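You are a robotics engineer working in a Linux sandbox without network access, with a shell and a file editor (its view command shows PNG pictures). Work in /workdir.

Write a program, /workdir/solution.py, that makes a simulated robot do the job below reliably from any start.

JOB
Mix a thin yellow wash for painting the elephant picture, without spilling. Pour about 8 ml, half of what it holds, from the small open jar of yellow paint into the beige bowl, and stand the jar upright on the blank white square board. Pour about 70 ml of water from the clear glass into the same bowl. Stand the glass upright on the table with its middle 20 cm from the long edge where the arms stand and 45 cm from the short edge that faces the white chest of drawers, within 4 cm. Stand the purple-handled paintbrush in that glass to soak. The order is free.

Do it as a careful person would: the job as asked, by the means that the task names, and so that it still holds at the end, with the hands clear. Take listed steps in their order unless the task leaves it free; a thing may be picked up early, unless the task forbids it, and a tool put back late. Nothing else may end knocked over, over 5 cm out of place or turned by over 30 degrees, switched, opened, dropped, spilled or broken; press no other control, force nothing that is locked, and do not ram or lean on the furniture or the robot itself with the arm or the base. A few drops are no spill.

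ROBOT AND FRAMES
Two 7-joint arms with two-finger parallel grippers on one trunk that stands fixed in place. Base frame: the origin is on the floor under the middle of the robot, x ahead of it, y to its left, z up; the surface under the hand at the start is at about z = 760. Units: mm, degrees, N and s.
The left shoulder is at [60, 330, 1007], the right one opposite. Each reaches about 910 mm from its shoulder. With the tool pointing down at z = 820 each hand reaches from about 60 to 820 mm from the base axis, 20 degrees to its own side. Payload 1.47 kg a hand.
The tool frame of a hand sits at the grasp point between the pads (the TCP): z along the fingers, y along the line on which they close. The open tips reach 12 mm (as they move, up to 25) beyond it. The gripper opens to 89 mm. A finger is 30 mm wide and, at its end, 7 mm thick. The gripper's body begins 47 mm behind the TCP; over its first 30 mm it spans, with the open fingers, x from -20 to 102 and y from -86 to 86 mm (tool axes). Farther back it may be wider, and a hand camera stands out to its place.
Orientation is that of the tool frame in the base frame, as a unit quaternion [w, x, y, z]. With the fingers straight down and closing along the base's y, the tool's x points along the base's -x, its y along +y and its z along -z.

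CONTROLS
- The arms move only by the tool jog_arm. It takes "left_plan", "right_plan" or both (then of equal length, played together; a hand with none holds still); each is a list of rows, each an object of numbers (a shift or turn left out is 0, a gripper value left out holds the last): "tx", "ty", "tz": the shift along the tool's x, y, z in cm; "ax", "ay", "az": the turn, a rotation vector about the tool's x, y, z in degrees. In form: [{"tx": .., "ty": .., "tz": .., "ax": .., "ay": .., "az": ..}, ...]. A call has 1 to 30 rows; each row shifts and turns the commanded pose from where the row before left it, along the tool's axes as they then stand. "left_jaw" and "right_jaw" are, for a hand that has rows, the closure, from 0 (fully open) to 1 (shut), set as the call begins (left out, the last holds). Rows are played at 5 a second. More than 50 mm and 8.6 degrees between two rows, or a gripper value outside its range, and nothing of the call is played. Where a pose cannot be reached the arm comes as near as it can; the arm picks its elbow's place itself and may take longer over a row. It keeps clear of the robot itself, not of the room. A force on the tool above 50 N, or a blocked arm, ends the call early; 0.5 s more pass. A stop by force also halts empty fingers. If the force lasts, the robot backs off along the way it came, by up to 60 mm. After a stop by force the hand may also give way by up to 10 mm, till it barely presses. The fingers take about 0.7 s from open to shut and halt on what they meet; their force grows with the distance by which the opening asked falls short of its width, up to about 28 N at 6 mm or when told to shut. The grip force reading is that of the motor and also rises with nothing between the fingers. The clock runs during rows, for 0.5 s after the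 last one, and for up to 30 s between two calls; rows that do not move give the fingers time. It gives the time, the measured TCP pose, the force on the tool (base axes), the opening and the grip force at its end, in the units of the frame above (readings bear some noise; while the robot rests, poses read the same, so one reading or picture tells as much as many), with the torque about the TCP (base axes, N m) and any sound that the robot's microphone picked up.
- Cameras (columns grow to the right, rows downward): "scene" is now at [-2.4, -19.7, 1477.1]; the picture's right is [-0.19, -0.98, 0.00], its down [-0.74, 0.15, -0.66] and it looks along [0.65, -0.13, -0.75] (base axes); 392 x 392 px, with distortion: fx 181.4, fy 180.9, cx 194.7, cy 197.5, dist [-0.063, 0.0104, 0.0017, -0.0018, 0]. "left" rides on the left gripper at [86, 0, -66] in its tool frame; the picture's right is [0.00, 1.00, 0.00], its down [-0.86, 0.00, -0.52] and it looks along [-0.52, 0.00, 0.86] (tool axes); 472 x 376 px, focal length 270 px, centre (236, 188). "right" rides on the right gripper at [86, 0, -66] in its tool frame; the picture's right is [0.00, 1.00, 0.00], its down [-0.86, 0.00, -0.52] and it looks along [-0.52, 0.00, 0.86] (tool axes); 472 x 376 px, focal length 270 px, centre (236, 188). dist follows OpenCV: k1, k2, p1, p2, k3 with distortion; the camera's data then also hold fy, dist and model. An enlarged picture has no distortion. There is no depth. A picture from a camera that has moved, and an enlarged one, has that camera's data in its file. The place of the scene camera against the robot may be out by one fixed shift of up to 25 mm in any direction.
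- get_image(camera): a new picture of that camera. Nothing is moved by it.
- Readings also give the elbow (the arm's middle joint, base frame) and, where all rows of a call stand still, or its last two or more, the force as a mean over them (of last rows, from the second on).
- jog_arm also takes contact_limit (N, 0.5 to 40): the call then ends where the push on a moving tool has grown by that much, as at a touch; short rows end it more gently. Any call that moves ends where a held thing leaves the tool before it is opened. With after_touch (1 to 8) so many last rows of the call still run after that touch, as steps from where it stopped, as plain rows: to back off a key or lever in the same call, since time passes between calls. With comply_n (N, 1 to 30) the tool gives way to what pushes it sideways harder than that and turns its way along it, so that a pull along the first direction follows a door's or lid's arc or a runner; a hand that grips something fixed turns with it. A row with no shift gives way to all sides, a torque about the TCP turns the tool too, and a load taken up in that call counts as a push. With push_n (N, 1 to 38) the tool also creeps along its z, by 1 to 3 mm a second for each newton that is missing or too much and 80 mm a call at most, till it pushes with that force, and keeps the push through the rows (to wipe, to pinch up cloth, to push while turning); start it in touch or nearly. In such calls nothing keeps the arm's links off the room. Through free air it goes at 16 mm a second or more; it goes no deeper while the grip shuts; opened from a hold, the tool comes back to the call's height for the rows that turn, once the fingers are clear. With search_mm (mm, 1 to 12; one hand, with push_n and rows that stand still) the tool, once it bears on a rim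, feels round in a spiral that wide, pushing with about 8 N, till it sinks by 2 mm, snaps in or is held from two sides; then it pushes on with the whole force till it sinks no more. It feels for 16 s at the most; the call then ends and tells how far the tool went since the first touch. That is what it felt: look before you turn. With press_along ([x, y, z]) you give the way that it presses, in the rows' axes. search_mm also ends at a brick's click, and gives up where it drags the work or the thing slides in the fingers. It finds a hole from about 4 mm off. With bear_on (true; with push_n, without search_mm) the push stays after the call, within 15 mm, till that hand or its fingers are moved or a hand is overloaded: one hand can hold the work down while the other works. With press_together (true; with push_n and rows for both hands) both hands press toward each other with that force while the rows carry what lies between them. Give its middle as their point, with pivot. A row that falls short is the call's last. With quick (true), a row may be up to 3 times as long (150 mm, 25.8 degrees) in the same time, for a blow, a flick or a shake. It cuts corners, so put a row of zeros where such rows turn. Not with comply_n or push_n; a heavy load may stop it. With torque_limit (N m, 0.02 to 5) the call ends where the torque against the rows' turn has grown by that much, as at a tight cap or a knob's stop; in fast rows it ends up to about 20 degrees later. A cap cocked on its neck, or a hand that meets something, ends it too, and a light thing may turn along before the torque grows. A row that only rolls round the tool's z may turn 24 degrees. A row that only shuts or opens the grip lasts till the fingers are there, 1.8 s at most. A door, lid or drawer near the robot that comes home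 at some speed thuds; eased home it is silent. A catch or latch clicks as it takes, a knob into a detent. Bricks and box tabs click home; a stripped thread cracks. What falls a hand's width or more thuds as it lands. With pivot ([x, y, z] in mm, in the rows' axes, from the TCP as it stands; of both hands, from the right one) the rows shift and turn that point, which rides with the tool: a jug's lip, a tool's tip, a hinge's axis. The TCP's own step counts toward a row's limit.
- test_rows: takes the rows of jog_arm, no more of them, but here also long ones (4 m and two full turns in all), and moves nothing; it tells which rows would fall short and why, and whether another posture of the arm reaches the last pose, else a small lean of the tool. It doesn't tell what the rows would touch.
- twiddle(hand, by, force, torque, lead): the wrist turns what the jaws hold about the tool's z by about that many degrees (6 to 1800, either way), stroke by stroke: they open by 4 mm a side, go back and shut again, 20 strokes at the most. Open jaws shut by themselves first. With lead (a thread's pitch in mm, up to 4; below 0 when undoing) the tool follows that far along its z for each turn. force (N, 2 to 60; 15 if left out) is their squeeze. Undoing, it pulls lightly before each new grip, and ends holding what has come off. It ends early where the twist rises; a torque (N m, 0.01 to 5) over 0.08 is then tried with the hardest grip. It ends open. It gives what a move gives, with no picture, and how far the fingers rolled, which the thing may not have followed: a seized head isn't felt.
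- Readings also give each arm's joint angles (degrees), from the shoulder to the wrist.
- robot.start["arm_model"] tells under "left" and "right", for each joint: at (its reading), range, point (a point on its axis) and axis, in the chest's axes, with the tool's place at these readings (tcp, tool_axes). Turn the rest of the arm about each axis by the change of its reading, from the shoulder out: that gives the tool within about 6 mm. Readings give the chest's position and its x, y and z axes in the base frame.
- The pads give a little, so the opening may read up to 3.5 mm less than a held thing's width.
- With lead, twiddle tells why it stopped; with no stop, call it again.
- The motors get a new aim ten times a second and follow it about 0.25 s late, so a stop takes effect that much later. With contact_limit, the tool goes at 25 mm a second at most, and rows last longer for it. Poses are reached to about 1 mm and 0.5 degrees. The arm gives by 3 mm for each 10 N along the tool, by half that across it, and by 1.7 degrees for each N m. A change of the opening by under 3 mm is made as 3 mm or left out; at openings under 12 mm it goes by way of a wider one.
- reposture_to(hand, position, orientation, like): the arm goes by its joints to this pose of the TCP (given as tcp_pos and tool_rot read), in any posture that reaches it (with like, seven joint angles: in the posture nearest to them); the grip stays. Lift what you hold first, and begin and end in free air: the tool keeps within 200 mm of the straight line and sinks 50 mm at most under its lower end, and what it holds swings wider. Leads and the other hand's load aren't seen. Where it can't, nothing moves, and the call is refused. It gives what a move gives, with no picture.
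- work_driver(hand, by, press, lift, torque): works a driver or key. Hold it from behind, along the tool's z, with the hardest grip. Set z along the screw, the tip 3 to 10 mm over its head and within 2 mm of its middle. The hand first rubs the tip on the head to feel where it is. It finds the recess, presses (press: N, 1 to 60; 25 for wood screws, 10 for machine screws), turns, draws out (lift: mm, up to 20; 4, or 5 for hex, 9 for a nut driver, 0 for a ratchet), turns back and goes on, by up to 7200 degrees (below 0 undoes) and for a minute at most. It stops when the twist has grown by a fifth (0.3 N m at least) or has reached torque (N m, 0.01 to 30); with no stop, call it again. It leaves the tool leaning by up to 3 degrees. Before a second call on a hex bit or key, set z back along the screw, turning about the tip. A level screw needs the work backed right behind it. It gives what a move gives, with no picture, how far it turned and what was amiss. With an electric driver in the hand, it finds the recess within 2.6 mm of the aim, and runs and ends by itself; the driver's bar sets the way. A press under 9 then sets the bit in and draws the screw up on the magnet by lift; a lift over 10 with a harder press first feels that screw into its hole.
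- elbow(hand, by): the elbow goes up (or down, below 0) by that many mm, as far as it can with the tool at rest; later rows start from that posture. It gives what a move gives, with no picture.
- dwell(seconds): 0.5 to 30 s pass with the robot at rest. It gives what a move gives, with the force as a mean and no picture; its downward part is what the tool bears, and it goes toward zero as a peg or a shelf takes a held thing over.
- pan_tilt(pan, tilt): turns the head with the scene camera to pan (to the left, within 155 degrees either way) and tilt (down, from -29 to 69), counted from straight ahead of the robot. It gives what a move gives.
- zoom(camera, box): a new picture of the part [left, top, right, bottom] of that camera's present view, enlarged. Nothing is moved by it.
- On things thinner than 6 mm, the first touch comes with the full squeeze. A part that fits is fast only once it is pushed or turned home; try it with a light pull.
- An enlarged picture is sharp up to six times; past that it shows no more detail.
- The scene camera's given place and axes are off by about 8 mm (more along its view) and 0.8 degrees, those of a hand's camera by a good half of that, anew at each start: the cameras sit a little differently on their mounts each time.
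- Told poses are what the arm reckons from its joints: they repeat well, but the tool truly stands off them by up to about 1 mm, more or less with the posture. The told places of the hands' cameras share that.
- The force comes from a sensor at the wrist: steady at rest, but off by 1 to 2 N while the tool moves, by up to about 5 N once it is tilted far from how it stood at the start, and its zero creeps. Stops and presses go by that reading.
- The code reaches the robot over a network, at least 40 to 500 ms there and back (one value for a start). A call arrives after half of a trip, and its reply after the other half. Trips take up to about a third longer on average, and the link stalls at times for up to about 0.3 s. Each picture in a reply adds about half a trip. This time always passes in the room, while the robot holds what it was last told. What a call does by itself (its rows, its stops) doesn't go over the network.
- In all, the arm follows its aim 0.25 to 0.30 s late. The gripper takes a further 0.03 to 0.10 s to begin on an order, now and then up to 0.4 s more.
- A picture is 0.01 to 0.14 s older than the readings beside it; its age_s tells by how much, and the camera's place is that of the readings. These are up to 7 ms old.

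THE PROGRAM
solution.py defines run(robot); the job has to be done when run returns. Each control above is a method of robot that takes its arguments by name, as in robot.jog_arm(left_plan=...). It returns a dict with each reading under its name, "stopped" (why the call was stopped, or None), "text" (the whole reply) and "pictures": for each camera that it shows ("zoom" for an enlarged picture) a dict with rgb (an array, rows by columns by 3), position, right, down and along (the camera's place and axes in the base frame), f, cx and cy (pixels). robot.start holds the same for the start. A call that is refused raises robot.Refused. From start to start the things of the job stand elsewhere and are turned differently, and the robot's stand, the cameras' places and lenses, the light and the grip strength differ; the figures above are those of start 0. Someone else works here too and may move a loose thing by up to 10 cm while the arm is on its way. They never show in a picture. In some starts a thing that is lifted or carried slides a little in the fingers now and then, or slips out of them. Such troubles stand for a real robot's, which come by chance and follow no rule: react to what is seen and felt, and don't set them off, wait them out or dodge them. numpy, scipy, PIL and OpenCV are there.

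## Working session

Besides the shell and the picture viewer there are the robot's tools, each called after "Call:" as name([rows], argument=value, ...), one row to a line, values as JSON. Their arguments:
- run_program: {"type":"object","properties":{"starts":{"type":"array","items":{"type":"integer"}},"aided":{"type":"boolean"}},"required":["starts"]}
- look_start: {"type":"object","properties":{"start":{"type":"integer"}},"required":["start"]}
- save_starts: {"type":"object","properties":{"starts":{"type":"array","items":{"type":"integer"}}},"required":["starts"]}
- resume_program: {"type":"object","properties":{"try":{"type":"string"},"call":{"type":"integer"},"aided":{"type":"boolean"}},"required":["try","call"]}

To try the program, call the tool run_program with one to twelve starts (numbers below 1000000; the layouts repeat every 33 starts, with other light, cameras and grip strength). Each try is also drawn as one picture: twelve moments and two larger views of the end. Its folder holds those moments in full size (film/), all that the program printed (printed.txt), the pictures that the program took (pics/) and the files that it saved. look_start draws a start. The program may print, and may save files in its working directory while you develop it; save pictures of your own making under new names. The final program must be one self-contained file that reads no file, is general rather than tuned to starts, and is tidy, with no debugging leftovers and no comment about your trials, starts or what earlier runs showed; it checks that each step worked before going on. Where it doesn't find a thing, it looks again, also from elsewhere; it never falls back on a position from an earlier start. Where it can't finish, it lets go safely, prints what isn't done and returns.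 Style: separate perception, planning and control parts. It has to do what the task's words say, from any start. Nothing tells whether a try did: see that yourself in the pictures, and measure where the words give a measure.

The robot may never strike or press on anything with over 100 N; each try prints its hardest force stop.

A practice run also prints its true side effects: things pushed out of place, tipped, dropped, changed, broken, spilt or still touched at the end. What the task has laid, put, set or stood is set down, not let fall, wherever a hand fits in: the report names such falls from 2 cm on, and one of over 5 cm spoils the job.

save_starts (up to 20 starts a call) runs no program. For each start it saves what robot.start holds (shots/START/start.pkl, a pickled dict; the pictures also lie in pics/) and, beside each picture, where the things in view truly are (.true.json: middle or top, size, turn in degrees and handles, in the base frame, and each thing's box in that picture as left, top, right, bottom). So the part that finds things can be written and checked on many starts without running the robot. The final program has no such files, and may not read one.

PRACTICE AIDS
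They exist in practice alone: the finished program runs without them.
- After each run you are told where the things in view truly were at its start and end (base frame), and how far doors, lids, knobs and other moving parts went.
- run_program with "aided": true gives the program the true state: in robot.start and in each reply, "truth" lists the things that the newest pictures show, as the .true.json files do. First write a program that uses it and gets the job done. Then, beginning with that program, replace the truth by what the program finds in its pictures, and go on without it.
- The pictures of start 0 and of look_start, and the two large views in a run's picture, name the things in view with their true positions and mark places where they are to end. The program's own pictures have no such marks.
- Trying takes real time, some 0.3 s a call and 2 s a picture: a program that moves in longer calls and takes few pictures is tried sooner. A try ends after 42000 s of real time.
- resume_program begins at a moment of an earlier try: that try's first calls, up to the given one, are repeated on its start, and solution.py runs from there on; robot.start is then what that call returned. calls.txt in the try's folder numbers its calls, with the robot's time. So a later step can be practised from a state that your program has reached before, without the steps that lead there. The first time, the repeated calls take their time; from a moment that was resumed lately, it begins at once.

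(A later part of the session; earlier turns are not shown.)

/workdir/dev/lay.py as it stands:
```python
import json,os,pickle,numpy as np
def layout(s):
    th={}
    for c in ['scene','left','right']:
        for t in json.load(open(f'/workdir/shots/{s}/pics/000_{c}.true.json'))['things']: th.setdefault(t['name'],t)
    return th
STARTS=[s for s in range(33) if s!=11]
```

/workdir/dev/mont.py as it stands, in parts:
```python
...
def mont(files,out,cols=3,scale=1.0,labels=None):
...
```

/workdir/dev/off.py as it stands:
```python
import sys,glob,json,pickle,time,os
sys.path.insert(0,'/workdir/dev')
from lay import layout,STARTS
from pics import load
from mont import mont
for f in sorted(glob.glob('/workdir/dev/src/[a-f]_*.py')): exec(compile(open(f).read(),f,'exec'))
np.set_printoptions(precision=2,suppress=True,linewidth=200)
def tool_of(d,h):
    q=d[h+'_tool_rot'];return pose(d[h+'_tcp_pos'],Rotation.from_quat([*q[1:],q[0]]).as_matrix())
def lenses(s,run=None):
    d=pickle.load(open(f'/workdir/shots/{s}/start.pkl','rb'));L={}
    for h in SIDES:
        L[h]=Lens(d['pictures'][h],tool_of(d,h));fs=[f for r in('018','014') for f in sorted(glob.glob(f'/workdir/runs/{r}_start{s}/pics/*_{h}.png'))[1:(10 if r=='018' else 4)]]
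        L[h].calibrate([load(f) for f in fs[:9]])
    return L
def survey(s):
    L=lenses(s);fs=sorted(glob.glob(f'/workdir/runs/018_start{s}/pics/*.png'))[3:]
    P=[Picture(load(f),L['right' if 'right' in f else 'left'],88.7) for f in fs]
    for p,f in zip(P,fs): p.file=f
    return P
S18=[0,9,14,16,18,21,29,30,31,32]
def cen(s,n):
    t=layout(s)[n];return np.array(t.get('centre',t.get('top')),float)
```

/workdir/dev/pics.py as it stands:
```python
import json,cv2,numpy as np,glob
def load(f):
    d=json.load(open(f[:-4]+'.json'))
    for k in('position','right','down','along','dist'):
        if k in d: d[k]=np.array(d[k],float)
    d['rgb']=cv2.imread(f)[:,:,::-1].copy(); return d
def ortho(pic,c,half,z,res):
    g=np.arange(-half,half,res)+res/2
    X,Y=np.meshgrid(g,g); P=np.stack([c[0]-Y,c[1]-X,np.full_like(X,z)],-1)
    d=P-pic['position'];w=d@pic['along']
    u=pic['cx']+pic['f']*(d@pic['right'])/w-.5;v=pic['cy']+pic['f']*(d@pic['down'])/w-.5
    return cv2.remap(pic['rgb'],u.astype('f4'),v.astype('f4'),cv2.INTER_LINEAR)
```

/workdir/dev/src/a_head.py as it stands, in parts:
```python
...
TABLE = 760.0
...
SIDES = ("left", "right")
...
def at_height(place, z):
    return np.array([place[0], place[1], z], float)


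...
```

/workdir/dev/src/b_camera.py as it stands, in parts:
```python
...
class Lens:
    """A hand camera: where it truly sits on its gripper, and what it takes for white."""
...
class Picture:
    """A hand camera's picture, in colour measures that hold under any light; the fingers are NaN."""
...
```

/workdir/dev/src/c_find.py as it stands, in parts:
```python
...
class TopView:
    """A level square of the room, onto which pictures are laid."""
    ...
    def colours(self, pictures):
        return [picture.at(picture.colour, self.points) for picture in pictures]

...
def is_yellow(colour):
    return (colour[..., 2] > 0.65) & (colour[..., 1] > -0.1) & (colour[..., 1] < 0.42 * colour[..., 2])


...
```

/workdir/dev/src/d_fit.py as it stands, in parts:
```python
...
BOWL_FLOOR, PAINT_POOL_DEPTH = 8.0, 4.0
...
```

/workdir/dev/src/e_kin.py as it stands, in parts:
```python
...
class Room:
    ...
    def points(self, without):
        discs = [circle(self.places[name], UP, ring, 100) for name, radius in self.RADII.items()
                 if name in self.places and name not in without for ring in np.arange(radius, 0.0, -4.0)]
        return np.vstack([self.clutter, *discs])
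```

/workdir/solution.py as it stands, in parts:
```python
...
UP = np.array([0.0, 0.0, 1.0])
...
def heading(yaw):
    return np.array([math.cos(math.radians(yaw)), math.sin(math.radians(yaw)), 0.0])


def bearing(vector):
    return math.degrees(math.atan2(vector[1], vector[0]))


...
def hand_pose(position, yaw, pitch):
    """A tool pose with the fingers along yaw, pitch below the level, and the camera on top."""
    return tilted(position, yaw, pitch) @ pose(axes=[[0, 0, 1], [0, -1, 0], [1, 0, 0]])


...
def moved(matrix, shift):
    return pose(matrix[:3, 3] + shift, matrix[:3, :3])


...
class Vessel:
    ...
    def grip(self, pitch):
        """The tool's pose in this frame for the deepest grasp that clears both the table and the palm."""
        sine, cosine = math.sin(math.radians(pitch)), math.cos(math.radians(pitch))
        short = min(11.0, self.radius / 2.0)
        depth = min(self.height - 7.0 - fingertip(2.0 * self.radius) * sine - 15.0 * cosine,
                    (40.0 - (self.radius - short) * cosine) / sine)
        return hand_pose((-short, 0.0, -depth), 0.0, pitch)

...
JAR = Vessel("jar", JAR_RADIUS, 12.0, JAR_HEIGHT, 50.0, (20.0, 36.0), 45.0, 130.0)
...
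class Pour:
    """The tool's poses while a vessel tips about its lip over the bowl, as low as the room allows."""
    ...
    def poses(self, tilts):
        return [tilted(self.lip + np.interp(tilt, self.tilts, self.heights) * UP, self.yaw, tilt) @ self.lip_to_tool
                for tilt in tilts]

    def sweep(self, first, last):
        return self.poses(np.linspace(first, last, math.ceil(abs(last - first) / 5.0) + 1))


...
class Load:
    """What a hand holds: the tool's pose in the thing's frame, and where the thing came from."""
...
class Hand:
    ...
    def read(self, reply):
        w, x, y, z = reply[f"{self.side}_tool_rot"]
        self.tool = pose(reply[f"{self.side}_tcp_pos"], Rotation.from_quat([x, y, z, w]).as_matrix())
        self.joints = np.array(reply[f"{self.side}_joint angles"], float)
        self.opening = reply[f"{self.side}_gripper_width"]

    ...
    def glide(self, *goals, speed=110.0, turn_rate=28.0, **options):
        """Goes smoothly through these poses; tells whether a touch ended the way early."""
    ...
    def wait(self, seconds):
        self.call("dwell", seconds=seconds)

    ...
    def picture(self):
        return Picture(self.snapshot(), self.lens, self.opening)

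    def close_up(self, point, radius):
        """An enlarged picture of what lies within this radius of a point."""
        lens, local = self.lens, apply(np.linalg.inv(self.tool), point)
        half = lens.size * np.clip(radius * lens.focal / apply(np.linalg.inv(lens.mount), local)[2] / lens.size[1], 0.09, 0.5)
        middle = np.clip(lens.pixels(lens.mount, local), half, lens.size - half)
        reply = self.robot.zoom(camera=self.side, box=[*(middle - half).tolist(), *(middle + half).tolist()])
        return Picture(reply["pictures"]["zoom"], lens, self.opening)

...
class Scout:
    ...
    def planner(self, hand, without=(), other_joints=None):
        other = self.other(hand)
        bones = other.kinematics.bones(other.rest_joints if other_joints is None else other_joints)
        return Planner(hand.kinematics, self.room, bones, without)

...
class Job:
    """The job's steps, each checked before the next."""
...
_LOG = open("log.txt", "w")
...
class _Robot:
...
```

```bash
cd /workdir; cat runs/019_start0/log.txt | cut -c1-260; ls runs/019_start0/pics | grep png | tr '\n' ' '
```

```text
[  84.3 c65 p30] find_table_corner ((Picture, Picture, Picture, Picture, Picture), (450.00, -450.00)) -> [ 209.2 -601.5  760. ]z[0.0, -0.0, 1.0] 
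[  91.8 c67 p31] measure_glass (Picture, [ 762.5 -139.5  845. ]z[0.0, 0.0, 1.0], (6.00, 6.00, 3.00), 0.50) -> ([ 765.8 -136.5  845.2]z[0.01, 0.0, 1.0], 32.50) 
[  91.8 c67 p31] measure (right, glass, [ 762.5 -139.5  845. ], 45.00) -> [ 765.8 -136.5  845.2]z[0.0, 0.0, 1.0]  | true [765.0, -136.0, 803.0]
[  91.8 c67 p31] survey () -> None 
[  97.3 c70 p32] measure_jar (Picture, [662.9 387.1 798. ], 45.00) -> [664.2 385.9 798. ] 
[  97.3 c70 p32] measure (left, jar, [662.9 387.1 798. ], 45.00) -> [664.2 385.9 798. ]z[0.0, 0.0, 1.0]  | true [779.0, 350.0, 779.0]
[  97.3 c70 p32] locate (jar) -> [664.2 385.9 798. ]z[0.0, 0.0, 1.0]  | true [779.0, 350.0, 779.0]
[ 104.8 c71 p32] choose (jar, function) -> (left, Plan(cost 2.7 yaws [-45, -114, -94] pitch 30 q6 41))  | true [779.0, 350.0, 779.0]
[ 110.7 c74 p33] measure_jar (Picture, [664.2 385.9 798. ], 20.00) -> [664.7 386.6 798.8] 
[ 110.7 c74 p33] measure (left, jar, [664.2 385.9 798. ], 20.00) -> [664.8 386.6 798. ]z[0.0, 0.0, 1.0]  | true [779.0, 350.0, 779.0]
[ 121.3 c78 p33] pick_up (jar, True) -> left  | true [779.0, 350.0, 779.0]
[ 130.9 c82 p34] measure_jar (Picture, [344.5 126.3 865. ], 20.00) -> [345.1 128.7 869.6] 
[ 130.9 c82 p34] check_hold (left, jar) -> None  | true [344.0, 127.0, 846.0]
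[ 130.9 c83 p35] measure (left, bowl, [292.5  10.  801. ], 125.00) -> [291.5  12.  801. ]z[0.0, 0.0, 1.0]  | true [291.0, 10.0, 781.0]
[ 130.9 c83 p35] look_ahead (left, bowl) -> True  | true [291.0, 10.0, 781.0]
[ 139.7 c86 p36] bring_to_bowl (left, jar) -> Pour  | true [299.0, 29.0, 826.0]
[ 157.2 c91 p37] measure_paint (Picture, [291.5  12.  801. ]) -> 9.46 
[ 162.8 c92 p37] pour_paint (left) -> None  w 30.7 hold [ -5.5   0.  -10.6]z[0.87, 0.0, -0.5]
[ 169.1 c95 p38] measure_jar (Picture, [436.  382.4 864.1], 20.00) -> [436.3 382.5 856.5] 
[ 169.1 c95 p38] check_hold (left, jar) -> None  | true [779.0, 350.0, 779.0]
[ 169.1 c96 p39] measure (left, board, [428. 263. 765.], 125.00) -> [428.5 268.5 765. ]z[0.0, 0.0, 1.0]  | true [431.0, 263.0, 762.0]
[ 169.1 c96 p39] look_ahead (left, board) -> True  | true [431.0, 263.0, 762.0]
[ 181.0 c99 p39]   STOP jog_arm  as was asked; the commanded pose now lies on the row's line, as far along as the tool got
[ 186.8 c101 p39] set_down (left, jar, partial) -> None  | true [779.0, 350.0, 779.0]
[ 199.2 c108 p40] measure_glass (Picture, [ 762.8 -139.5  845. ]z[0.0, 0.0, 1.0], (6.00, 6.00, 3.00), 0.50) -> ([ 765.6 -136.6  845. ]z[0.02, -0.01, 1.0], 31.50) 
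[ 199.2 c108 p40] measure (right, glass, [ 765.8 -136.5  845.2], 45.00) -> [ 765.6 -136.6  845. ]z[0.0, 0.0, 1.0]  | true [765.0, -136.0, 803.0]
[ 199.2 c108 p40] locate (glass) -> [ 765.6 -136.6  845. ]z[0.0, 0.0, 1.0]  | true [765.0, -136.0, 803.0]
[ 215.0 c111 p40] choose (glass, function) -> (left, Plan(cost 2.2 yaws [-63, -134, -114] pitch 30 q6 24))  | true [765.0, -136.0, 803.0]
[ 217.8 c113 p41] measure_glass (Picture, [ 762.1 -138.6  845. ]z[0.0, 0.0, 1.0], (6.00, 6.00, 3.00), 0.50) -> ([ 765.3 -136.6  843.5]z[0.02, 0.01, 1.0], 31.00) 
[ 217.8 c113 p41] measure (left, glass, [ 765.6 -136.6  845. ], 20.00) -> [ 765.3 -136.6  843.5]z[0.0, 0.0, 1.0]  | true [765.0, -136.0, 803.0]
[ 229.6 c116 p41] pick_up (glass, True) -> left  | true [765.0, -135.0, 836.0]
[ 239.7 c120 p42] measure_glass (Picture, [395.3 120.1 911.2]z[0.0, 0.0, 1.0], (4.00, 4.00, 6.00), 0.12) -> ([396.1 120.9 910.4]z[0.0, 0.02, 1.0], 32.75) 
[ 239.7 c120 p42] check_hold (left, glass) -> None  | true [396.0, 120.0, 869.0]
[ 239.7 c121 p43] measure (left, bowl, [291.5  12.  801. ], 125.00) -> [292.   12.5 801. ]z[0.0, 0.0, 1.0]  | true [291.0, 10.0, 781.0]
[ 239.7 c121 p43] look_ahead (left, bowl) -> True  | true [291.0, 10.0, 781.0]
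[ 246.4 c123 p44] bring_to_bowl (left, glass) -> Pour  | true [325.0, 47.0, 859.0]
[ 246.4 c123 p44] tilt_that_leaves (62.32) -> 60.88 
[ 246.4 c123 p44] tilt_that_leaves (132.32) -> 43.24 
[ 261.5 c128 p45] measure_glass (Picture, [394.2 120.6 911.4]z[-0.01, -0.0, 1.0], (4.00, 4.00, 6.00), 0.12) -> ([395.  121.6 910.6]z[-0.0, 0.02, 1.0], 54.51) 
[ 261.5 c128 p45] check_hold (left, glass) -> None  | true [395.0, 121.0, 869.0]
[ 261.5 c128 p45] pour_water (left) -> None  w 67.3 hold [-11.    0.  -37.6]z[0.87, 0.0, -0.5]
[ 267.1 c131 p46] measure_glass (Picture, [458.6 -43.3 904.5]z[0.0, -0.0, 1.0], (4.00, 4.00, 6.00), 0.12) -> ([459.2 -42.6 903.9]z[-0.01, 0.01, 1.0], 55.00) 
[ 267.1 c131 p46] check_hold (left, glass) -> None  | true [459.0, -43.0, 863.0]
[ 278.4 c134 p46]   STOP jog_arm  as was asked; the commanded pose now lies on the row's line, as far along as the tool got
[ 284.5 c136 p46] set_down (left, glass, partial) -> None  | true [412.0, -152.0, 803.0]
[ 289.9 c139 p47] measure (left, brush, [555.4  32.8 764. ], 45.00) -> [635.1 113.6 763. ]z[-0.71, -0.71, 0.0]  | true [568.0, 46.0, 767.0]
[ 289.9 c139 p47] locate (brush) -> [635.1 113.6 763. ]z[-0.71, -0.71, 0.0]  | true [568.0, 46.0, 767.0]
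[ 293.4 c140 p47] choose (brush, function) -> (left, Plan(cost 0.3 yaws [0, -140] pitch 90 q6 44))  | true [568.0, 46.0, 767.0]
[ 299.6 c143 p48] measure (left, brush, [554.5  32.9 763. ], 30.00) -> [483.  -38.6 763. ]z[0.7, 0.71, 0.0]  | true [568.0, 46.0, 767.0]
[ 308.4 c147 p49] measure (left, brush, [554.5  32.9 763. ], 45.00) -> [635.2 113.6 763. ]z[-0.71, -0.71, 0.0]  | true [568.0, 46.0, 767.0]
[ 308.4 c147 p49] locate (brush) -> [635.2 113.6 763. ]z[-0.71, -0.71, 0.0]  | true [568.0, 46.0, 767.0]
[ 313.2 c149 p49] choose (brush, function) -> (left, Plan(cost 0.3 yaws [0, -140] pitch 90 q6 44))  | true [568.0, 46.0, 767.0]
[ 319.3 c152 p50] measure (left, brush, [554.7  32.9 763. ], 30.00) -> [483.  -38.4 763. ]z[0.7, 0.71, 0.0]  | true [568.0, 46.0, 767.0]
[ 328.0 c156 p51] measure (left, brush, [554.7  32.9 763. ], 45.00) -> [634.9 113.6 763. ]z[-0.71, -0.71, 0.0]  | true [568.0, 46.0, 767.0]
[ 328.0 c156 p51] locate (brush) -> [634.9 113.6 763. ]z[-0.71, -0.71, 0.0]  | true [568.0, 46.0, 767.0]
[ 331.4 c157 p51] choose (brush, function) -> (left, Plan(cost 0.3 yaws [0, -140] pitch 90 q6 44))  | true [568.0, 46.0, 767.0]
[ 337.7 c160 p52] measure (left, brush, [554.4  32.9 763. ], 30.00) -> [483.  -38.4 763. ]z[0.7, 0.71, 0.0]  | true [568.0, 46.0, 767.0]
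[ 346.4 c164 p53] measure (left, brush, [554.4  32.9 763. ], 45.00) -> [635.  113.3 763. ]z[-0.71, -0.71, 0.0]  | true [568.0, 46.0, 767.0]
[ 346.4 c164 p53] locate (brush) -> [635.  113.3 763. ]z[-0.71, -0.71, 0.0]  | true [568.0, 46.0, 767.0]
[ 349.9 c165 p53] choose (brush, function) -> (left, Plan(cost 0.3 yaws [0, -140] pitch 90 q6 44))  | true [568.0, 46.0, 767.0]
[ 356.3 c168 p54] measure (left, brush, [554.4  32.7 763. ], 30.00) -> [483.  -38.7 763. ]z[0.7, 0.71, 0.0]  | true [568.0, 46.0, 767.0]
[ 356.3 c168 p54] pick_up_brush () RAISED Trouble('the brush could not be grasped')
[ 356.3 c168 p54] do_brush () RAISED Trouble('the brush could not be grasped')
Traceback (most recent call last):
  File "solution.py", line 1643, in run
    job.run()
    ~~~~~~~^^
  File "solution.py", line 1560, in run
    step()
    ~~~~^^
  File "solution.py", line 1616, in new
    r = old(*a, **k)
  File "solution.py", line 1532, in do_brush
    hand = self.pick_up_brush()
  File "solution.py", line 1616, in new
    r = old(*a, **k)
  File "solution.py", line 1517, in pick_up_brush
    raise Trouble("the brush could not be grasped")
<run_path>.Trouble: the brush could not be grasped
000_left.png 000_right.png 000_scene.png 004_left.png 006_left.png 008_left.png 012_left.png 014_left.png 017_left.png 019_left.png 022_left.png 024_left.png 030_right.png 033_right.png 035_right.png 038_right.png 040_right.png 042_right.png 046_right.png 048_right.png 051_right.png 055_right.png 057_right.png 059_right.png 063_right.png 065_right.png 068_right.png 071_right.png 074_right.png 076_right.png 079_right.png 082_zoom.png 086_zoom.png 092_zoom.png 102_zoom.png 103_left.png 107_left.png 114_left.png 119_zoom.png 120_left.png 135_zoom.png 141_zoom.png 150_left.png 151_left.png 153_left.png 159_left.png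 163_left.png 172_zoom.png 177_zoom.png 181_zoom.png 187_zoom.png 191_zoom.png 196_zoom.png 200_zoom.png 205_zoom.png 
```

View /workdir/runs/019_start0/film.png

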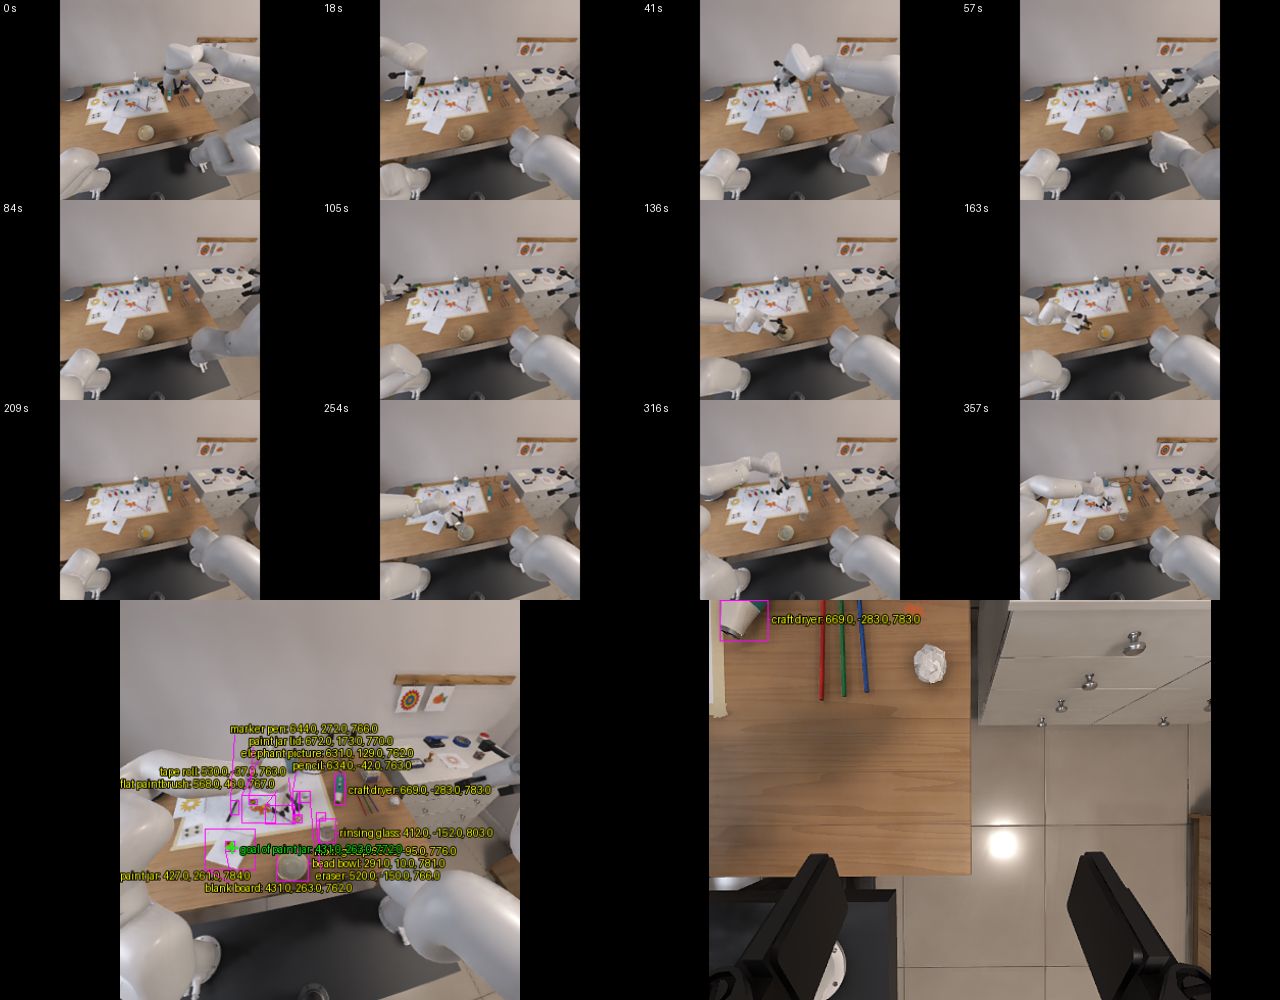

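```bash
cd /workdir; cat dev/mont.py; P=runs/019_start0/pics; python3 dev/mont.py /tmp/m.png 3 1 $P/107_left.png $P/114_left.png $P/119_zoom.png $P/151_left.png $P/153_left.png $P/159_left.png $P/163_left.png $P/172_zoom.png $P/177_zoom.png
```

```text
import sys,cv2,numpy as np,os
def mont(files,out,cols=3,scale=1.0,labels=None):
    ims=[]
    for i,f in enumerate(files):
        im=cv2.imread(f) if isinstance(f,str) else f
        if scale!=1: im=cv2.resize(im,None,fx=scale,fy=scale,interpolation=cv2.INTER_CUBIC if scale>1 else cv2.INTER_AREA)
        else: im=im.copy()
        lab=labels[i] if labels else (os.path.basename(f)[:-4] if isinstance(f,str) else str(i))
        cv2.putText(im,lab,(4,14),0,0.45,(0,0,255),1,cv2.LINE_AA)
        ims.append(im)
    H=max(i.shape[0] for i in ims); W=max(i.shape[1] for i in ims)
    rows=(len(ims)+cols-1)//cols
    M=np.zeros((rows*H,cols*W,3),np.uint8)
    for k,im in enumerate(ims):
        r,c=divmod(k,cols); M[r*H:r*H+im.shape[0],c*W:c*W+im.shape[1]]=im
    cv2.imwrite(out,M)
if __name__=='__main__':
    mont(sys.argv[4:],sys.argv[1],int(sys.argv[2]),float(sys.argv[3]))
```

View /tmp/m.png

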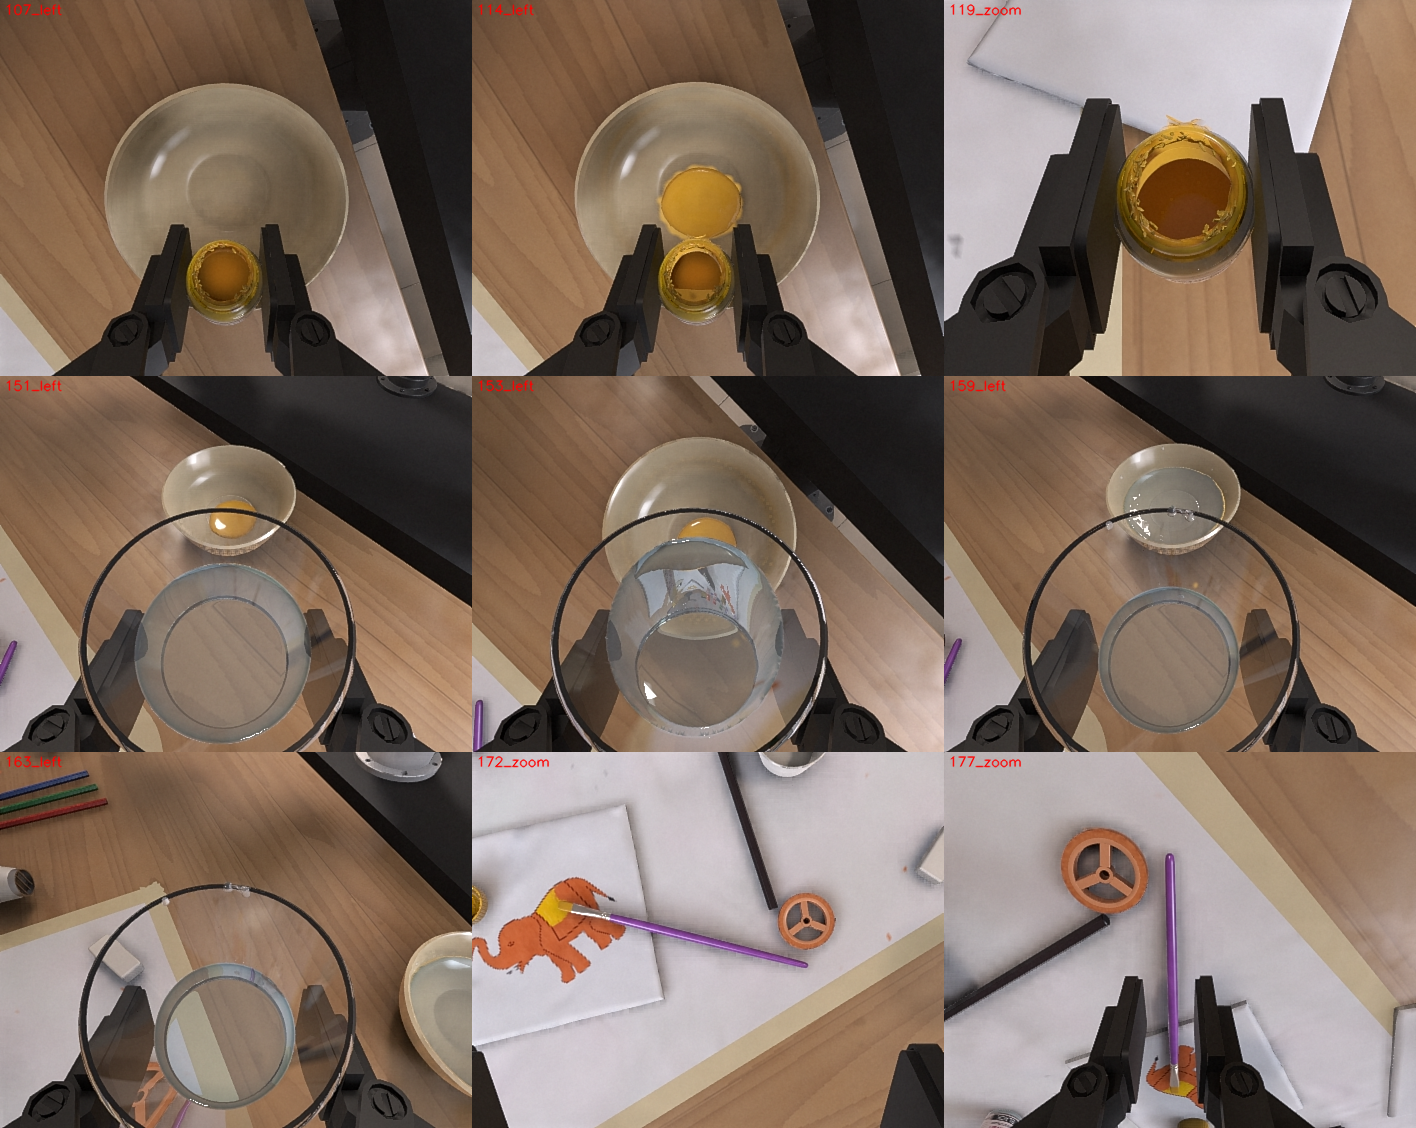

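```bash
cd /workdir; grep -n "" runs/019_start0/calls.txt | sed -n '84,92p;118,124p' | cut -c1-150; cat > dev/resume.py <<'EOF'
"""usage: resume.py run_dir start expfile  -> solution.py with state embedded; expfile defines exp(job, robot)"""
import sys,pickle,base64,zlib,glob
run,s,exp=sys.argv[1:4]
st=pickle.load(open(f'/workdir/shots/{s}/start.pkl','rb'))
for p in st['pictures'].values(): p['rgb']=p['rgb']*0
state=pickle.load(open(f'/workdir/runs/{run}/state.pkl','rb'))
blob=base64.b64encode(zlib.compress(pickle.dumps((st,state)))).decode()
src=''.join(open(f).read() for f in sorted(glob.glob('/workdir/dev/src/[a-z]_*.py')))
src+=f'''
_BLOB="{blob}"
{open(exp).read()}
def run(robot):
    import base64,zlib
    st,state=_pickle.loads(zlib.decompress(base64.b64decode(_BLOB)))
    r=_Robot(robot);r.start=st
    job=Job(r)
    reply=r.dwell(seconds=0.5)
    for h in job.hands:
        vars(h.lens).update(state['lenses'][h.side]);h.read(reply)
    job.room.places,job.room.clutter,job.room.glass_goal=state['places'],state['clutter'],state['goal']
    try: exp(job,r)
    except Exception:
        _tb.print_exc(file=_LOG);_LOG.flush();print("CRASH",_tb.format_exc()[-400:])
'''
open('/workdir/solution.py','w').write(src)
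EOF
cat > dev/x1.py <<'EOF'
def exp(job,robot):
    hand=job.hands[0]
    hand.load=Load('jar',JAR.grip(30),None)
    bowl=job.room.places['bowl']
    yaw=bearing(-hand.tool[:3,0]+hand.tool[:3,2])
    yaw=bearing(np.cross(UP,hand.tool[:3,1]))
    print(yaw)
    object.__setattr__(JAR,'last_tilt',150.0)
    job.room.places.pop('jar')
    pour=Pour(JAR,hand.load.hold,bowl,yaw,job.scout.planner(hand).near)
    for tilt in (85,92,100,106,112,118,125,132,150):
        hand.glide(*pour.sweep(45,tilt),turn_rate=20.0)
        hand.wait(4.0)
        hand.glide(*pour.sweep(tilt,45),turn_rate=35.0)
        view=moved(pour.poses([45])[0],-25*heading(yaw))
        hand.glide(view)
        hand.wait(2.0)
        hand.picture()
        if tilt in (100,150):
            hand.wait(15.0);hand.picture()
    hand.glide(*pour.sweep(45,0),pour.approach)
    hand.close_up(bowl-33*UP,60)
    hand.close_up((hand.tool@np.linalg.inv(hand.load.hold))[:3,3],35)
EOF
python3 dev/resume.py 019_start0 0 dev/x1.py; python3 -c "
exec(open('dev/off.py').read())
t=hand_pose((0,0,0),-114,75);print(bearing(np.cross(UP,t[:3,1])))"
```

```text
84:84 135.6 s jog_arm
85:85 139.7 s jog_arm
86:86 139.9 s get_image
87:87 145.3 s jog_arm
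88:88 150.0 s dwell
89:89 153.5 s jog_arm
90:90 157.2 s dwell
91:91 157.3 s get_image
92:92 162.8 s jog_arm
118:118 235.6 s jog_arm
119:119 239.7 s jog_arm
120:120 239.9 s get_image
121:121 240.6 s get_image
122:122 246.4 s jog_arm
123:123 246.6 s get_image
124:124 248.2 s jog_arm
-114.00000000000001
```

Call:
resume_program(try="019_start0", call=86, aided=true)

```text
start 0: the program ran to its end; ended at 325 s after 57 calls; force stops 0; side effects: yellow jar tipped; yellow jar is still touched; picture: runs/020_start0/film.png
truly, at the start (base frame, mm): paint jar middle [664.0, 386.0, 779.0], turned 1.0 degrees; bead bowl middle [291.0, 10.0, 781.0], turned 151.0 degrees; blank board middle [431.0, 263.0, 762.0], turned 155.0 degrees; rinsing glass middle [765.0, -136.0, 803.0], turned 117.0 degrees; craft table top top [620.0, 150.0, 760.0], turned -90.0 degrees; flat paintbrush middle [568.0, 46.0, 767.0], turned 45.0 degrees; eraser middle [520.0, -150.0, 766.0], turned -65.0 degrees; tape roll middle [530.0, -37.0, 763.0], turned 96.0 degrees; dryer switch middle [676.0, -285.0, 810.0], slid to -0.0 (shut 0.0, open 16.0); mixing cup middle [650.0, -95.0, 776.0], turned -90.0 degrees; colouring pencil middle [571.0, -373.0, 763.0], turned -2.0 degrees; craft dryer middle [669.0, -283.0, 783.0], turned 160.0 degrees; pencil middle [634.0, -42.0, 763.0], turned -14.0 degrees; colouring pencil middle [577.0, -404.0, 763.0], turned 1.0 degrees; colouring pencil middle [583.0, -434.0, 763.0], turned 4.0 degrees; stick-on mirror middle [532.0, 469.0, 762.0], turned -90.0 degrees
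truly, at the end (base frame, mm): paint jar middle [291.0, 10.0, 877.0], turned 11.0 degrees; bead bowl middle [291.0, 10.0, 781.0], turned 151.0 degrees; rinsing glass middle [765.0, -136.0, 803.0], turned 117.0 degrees; eraser middle [520.0, -150.0, 766.0], turned -65.0 degrees; pencil middle [634.0, -42.0, 763.0], turned -14.0 degrees; elephant picture middle [631.0, 129.0, 762.0], turned -107.0 degrees; mixing cup middle [650.0, -95.0, 776.0], turned -90.0 degrees; crumpled paper middle [529.0, -540.0, 783.0], turned -90.0 degrees; paint jar lid middle [672.0, 173.0, 770.0], turned -90.0 degrees
truly, parts that move: dryer switch slides from 0 (shut) to 16 (open) mm: -0 at the start, -0 to -0 on the way, -0 at the end; glue pump slides from 0 (shut) to 13 (open) mm: -0 at the start, -0 to -0 on the way, -0 at the end; shavings drawer slides from 0 (shut) to 52 (open) mm: -0 at the start, -0 to -0 on the way, -0 at the end
-113.96023634909393
CRASH in glide
    if self.play([between(path[leg], path[leg + 1], [mark - leg])[0] for leg, mark in zip(legs, marks)], **options):
       ~~~~~~~~~^^^^^^^^^^^^^^^^^^^^^^^^^^^^^^^^^^^^^^^^^^^^^^^^^^^^^^^^^^^^^^^^^^^^^^^^^^^^^^^^^^^^^^^^^^^^^^^^^^^
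  File "solution.py", line 1088, in play
    raise Trouble(f"the {self.side} arm fell short of a pose")
<run_path>.Trouble: the left arm fell short of a pose
```

```bash
cd /workdir; P=runs/020_start0/pics; ls $P | grep png | tr '\n' ' '; python3 dev/mont.py /tmp/m.png 3 0.9 $(ls $P/*_left.png | tail -9)
```

```text
108_left.png 117_left.png 124_left.png 132_left.png 135_left.png 142_left.png 151_left.png 159_left.png 167_left.png 176_left.png 
```

View /tmp/m.png

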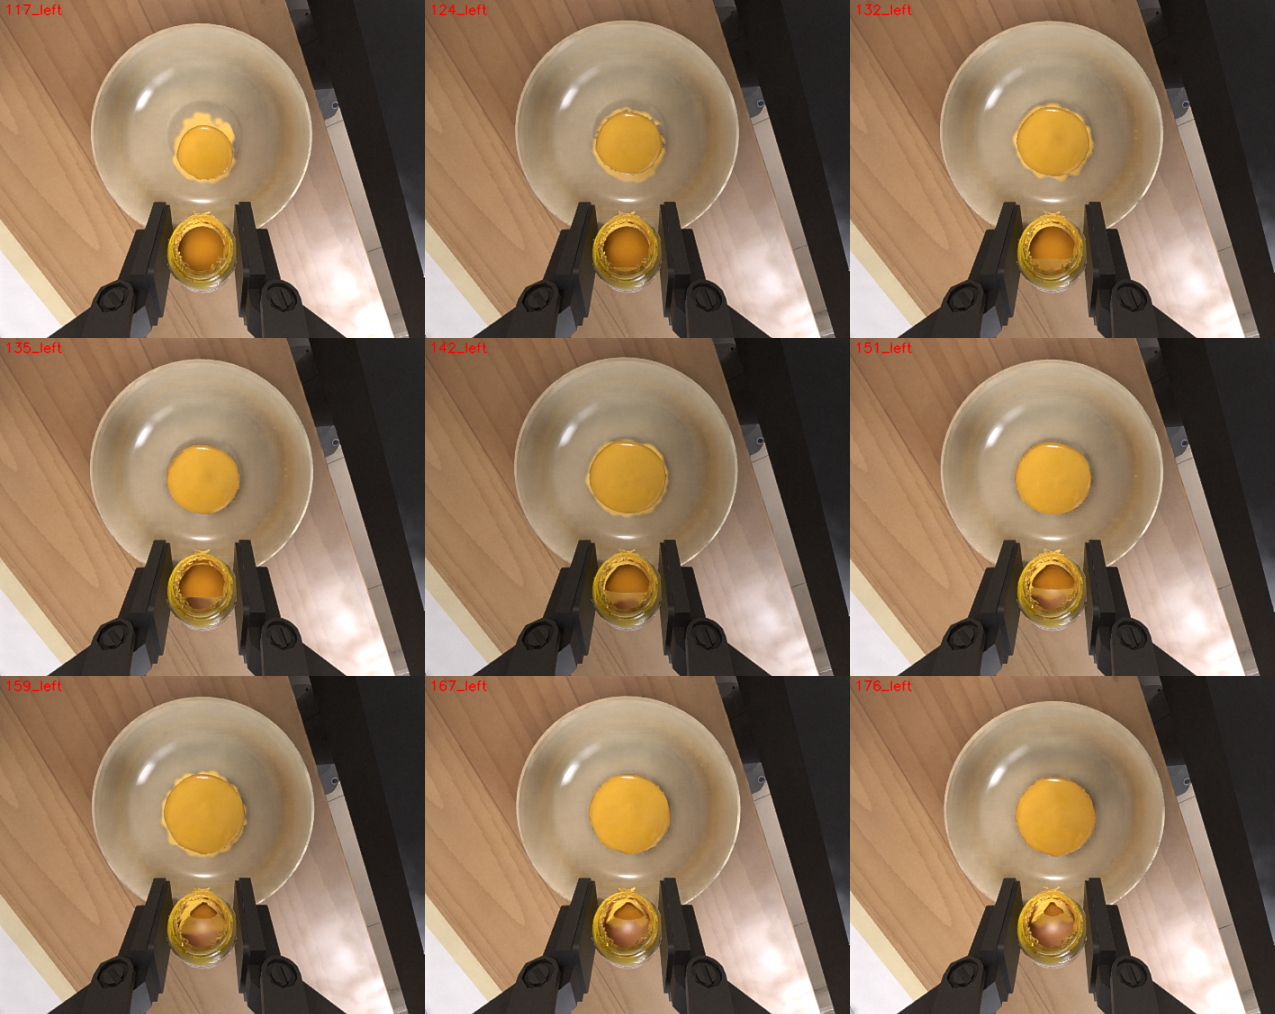

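```bash
cd /workdir; cat > dev/t10.py <<'EOF'
exec(open('/workdir/dev/off.py').read())
def state(run,s):
    st=pickle.load(open(f'runs/{run}/state.pkl','rb'));L={}
    for h in SIDES:
        L[h]=Lens.__new__(Lens);vars(L[h]).update(st['lenses'][h])
    return st,L
if __name__=='__main__':
  st,L=state('019_start0',0);bowl=st['places']['bowl'];ims=[]
  for f,t in zip(sorted(glob.glob('runs/020_start0/pics/*_left.png'))[1:],(85,92,100,100.5,106,112,118,125,132)):
    p=Picture(load(f),L['left'],31.)
    view=TopView(at_height(bowl,TABLE+BOWL_FLOOR),36,0.4);c=view.colours([p])[0]
    r=np.linalg.norm(view.points[...,:2]-bowl[:2],axis=-1)
    core=c[r<12];med=np.median(core,axis=0)
    m=is_yellow(c);lab,n=ndimage.label(m);m=lab==lab[90,90]
    m2=m&(c[...,2]>0.85*med[2]);m2=ndimage.binary_fill_holes(ndimage.binary_opening(m2,iterations=4))
    print(t,med,'area',m.sum()*.16,'d %.1f'%(2*math.sqrt(m.sum()*.16/math.pi)),'core',m2.sum()*.16,'d %.1f'%(2*math.sqrt(m2.sum()*.16/math.pi)))
    ims.append(np.dstack([np.nan_to_num(c[...,2])*150]*3).clip(0,255).astype('uint8'))
  mont(ims,'/tmp/m.png',5,1.3)
EOF
python3 dev/t10.py
```

```text
85 [4.99 0.26 1.11] area 1418.72 d 42.5 core 1041.6 d 36.4
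92 [4.88 0.26 1.11] area 1617.92 d 45.4 core 1303.68 d 40.7
100 [4.91 0.26 1.12] area 1910.4 d 49.3 core 1634.08 d 45.6
100.5 [4.93 0.26 1.12] area 1742.72 d 47.1 core 1569.1200000000001 d 44.7
106 [4.83 0.26 1.11] area 2077.76 d 51.4 core 1815.04 d 48.1
112 [4.94 0.26 1.12] area 1930.24 d 49.6 core 1750.08 d 47.2
118 [4.89 0.26 1.12] area 2351.68 d 54.7 core 2092.0 d 51.6
125 [4.95 0.26 1.12] area 2206.08 d 53.0 core 2013.44 d 50.6
132 [4.9  0.27 1.12] area 2176.64 d 52.6 core 1988.64 d 50.3
```

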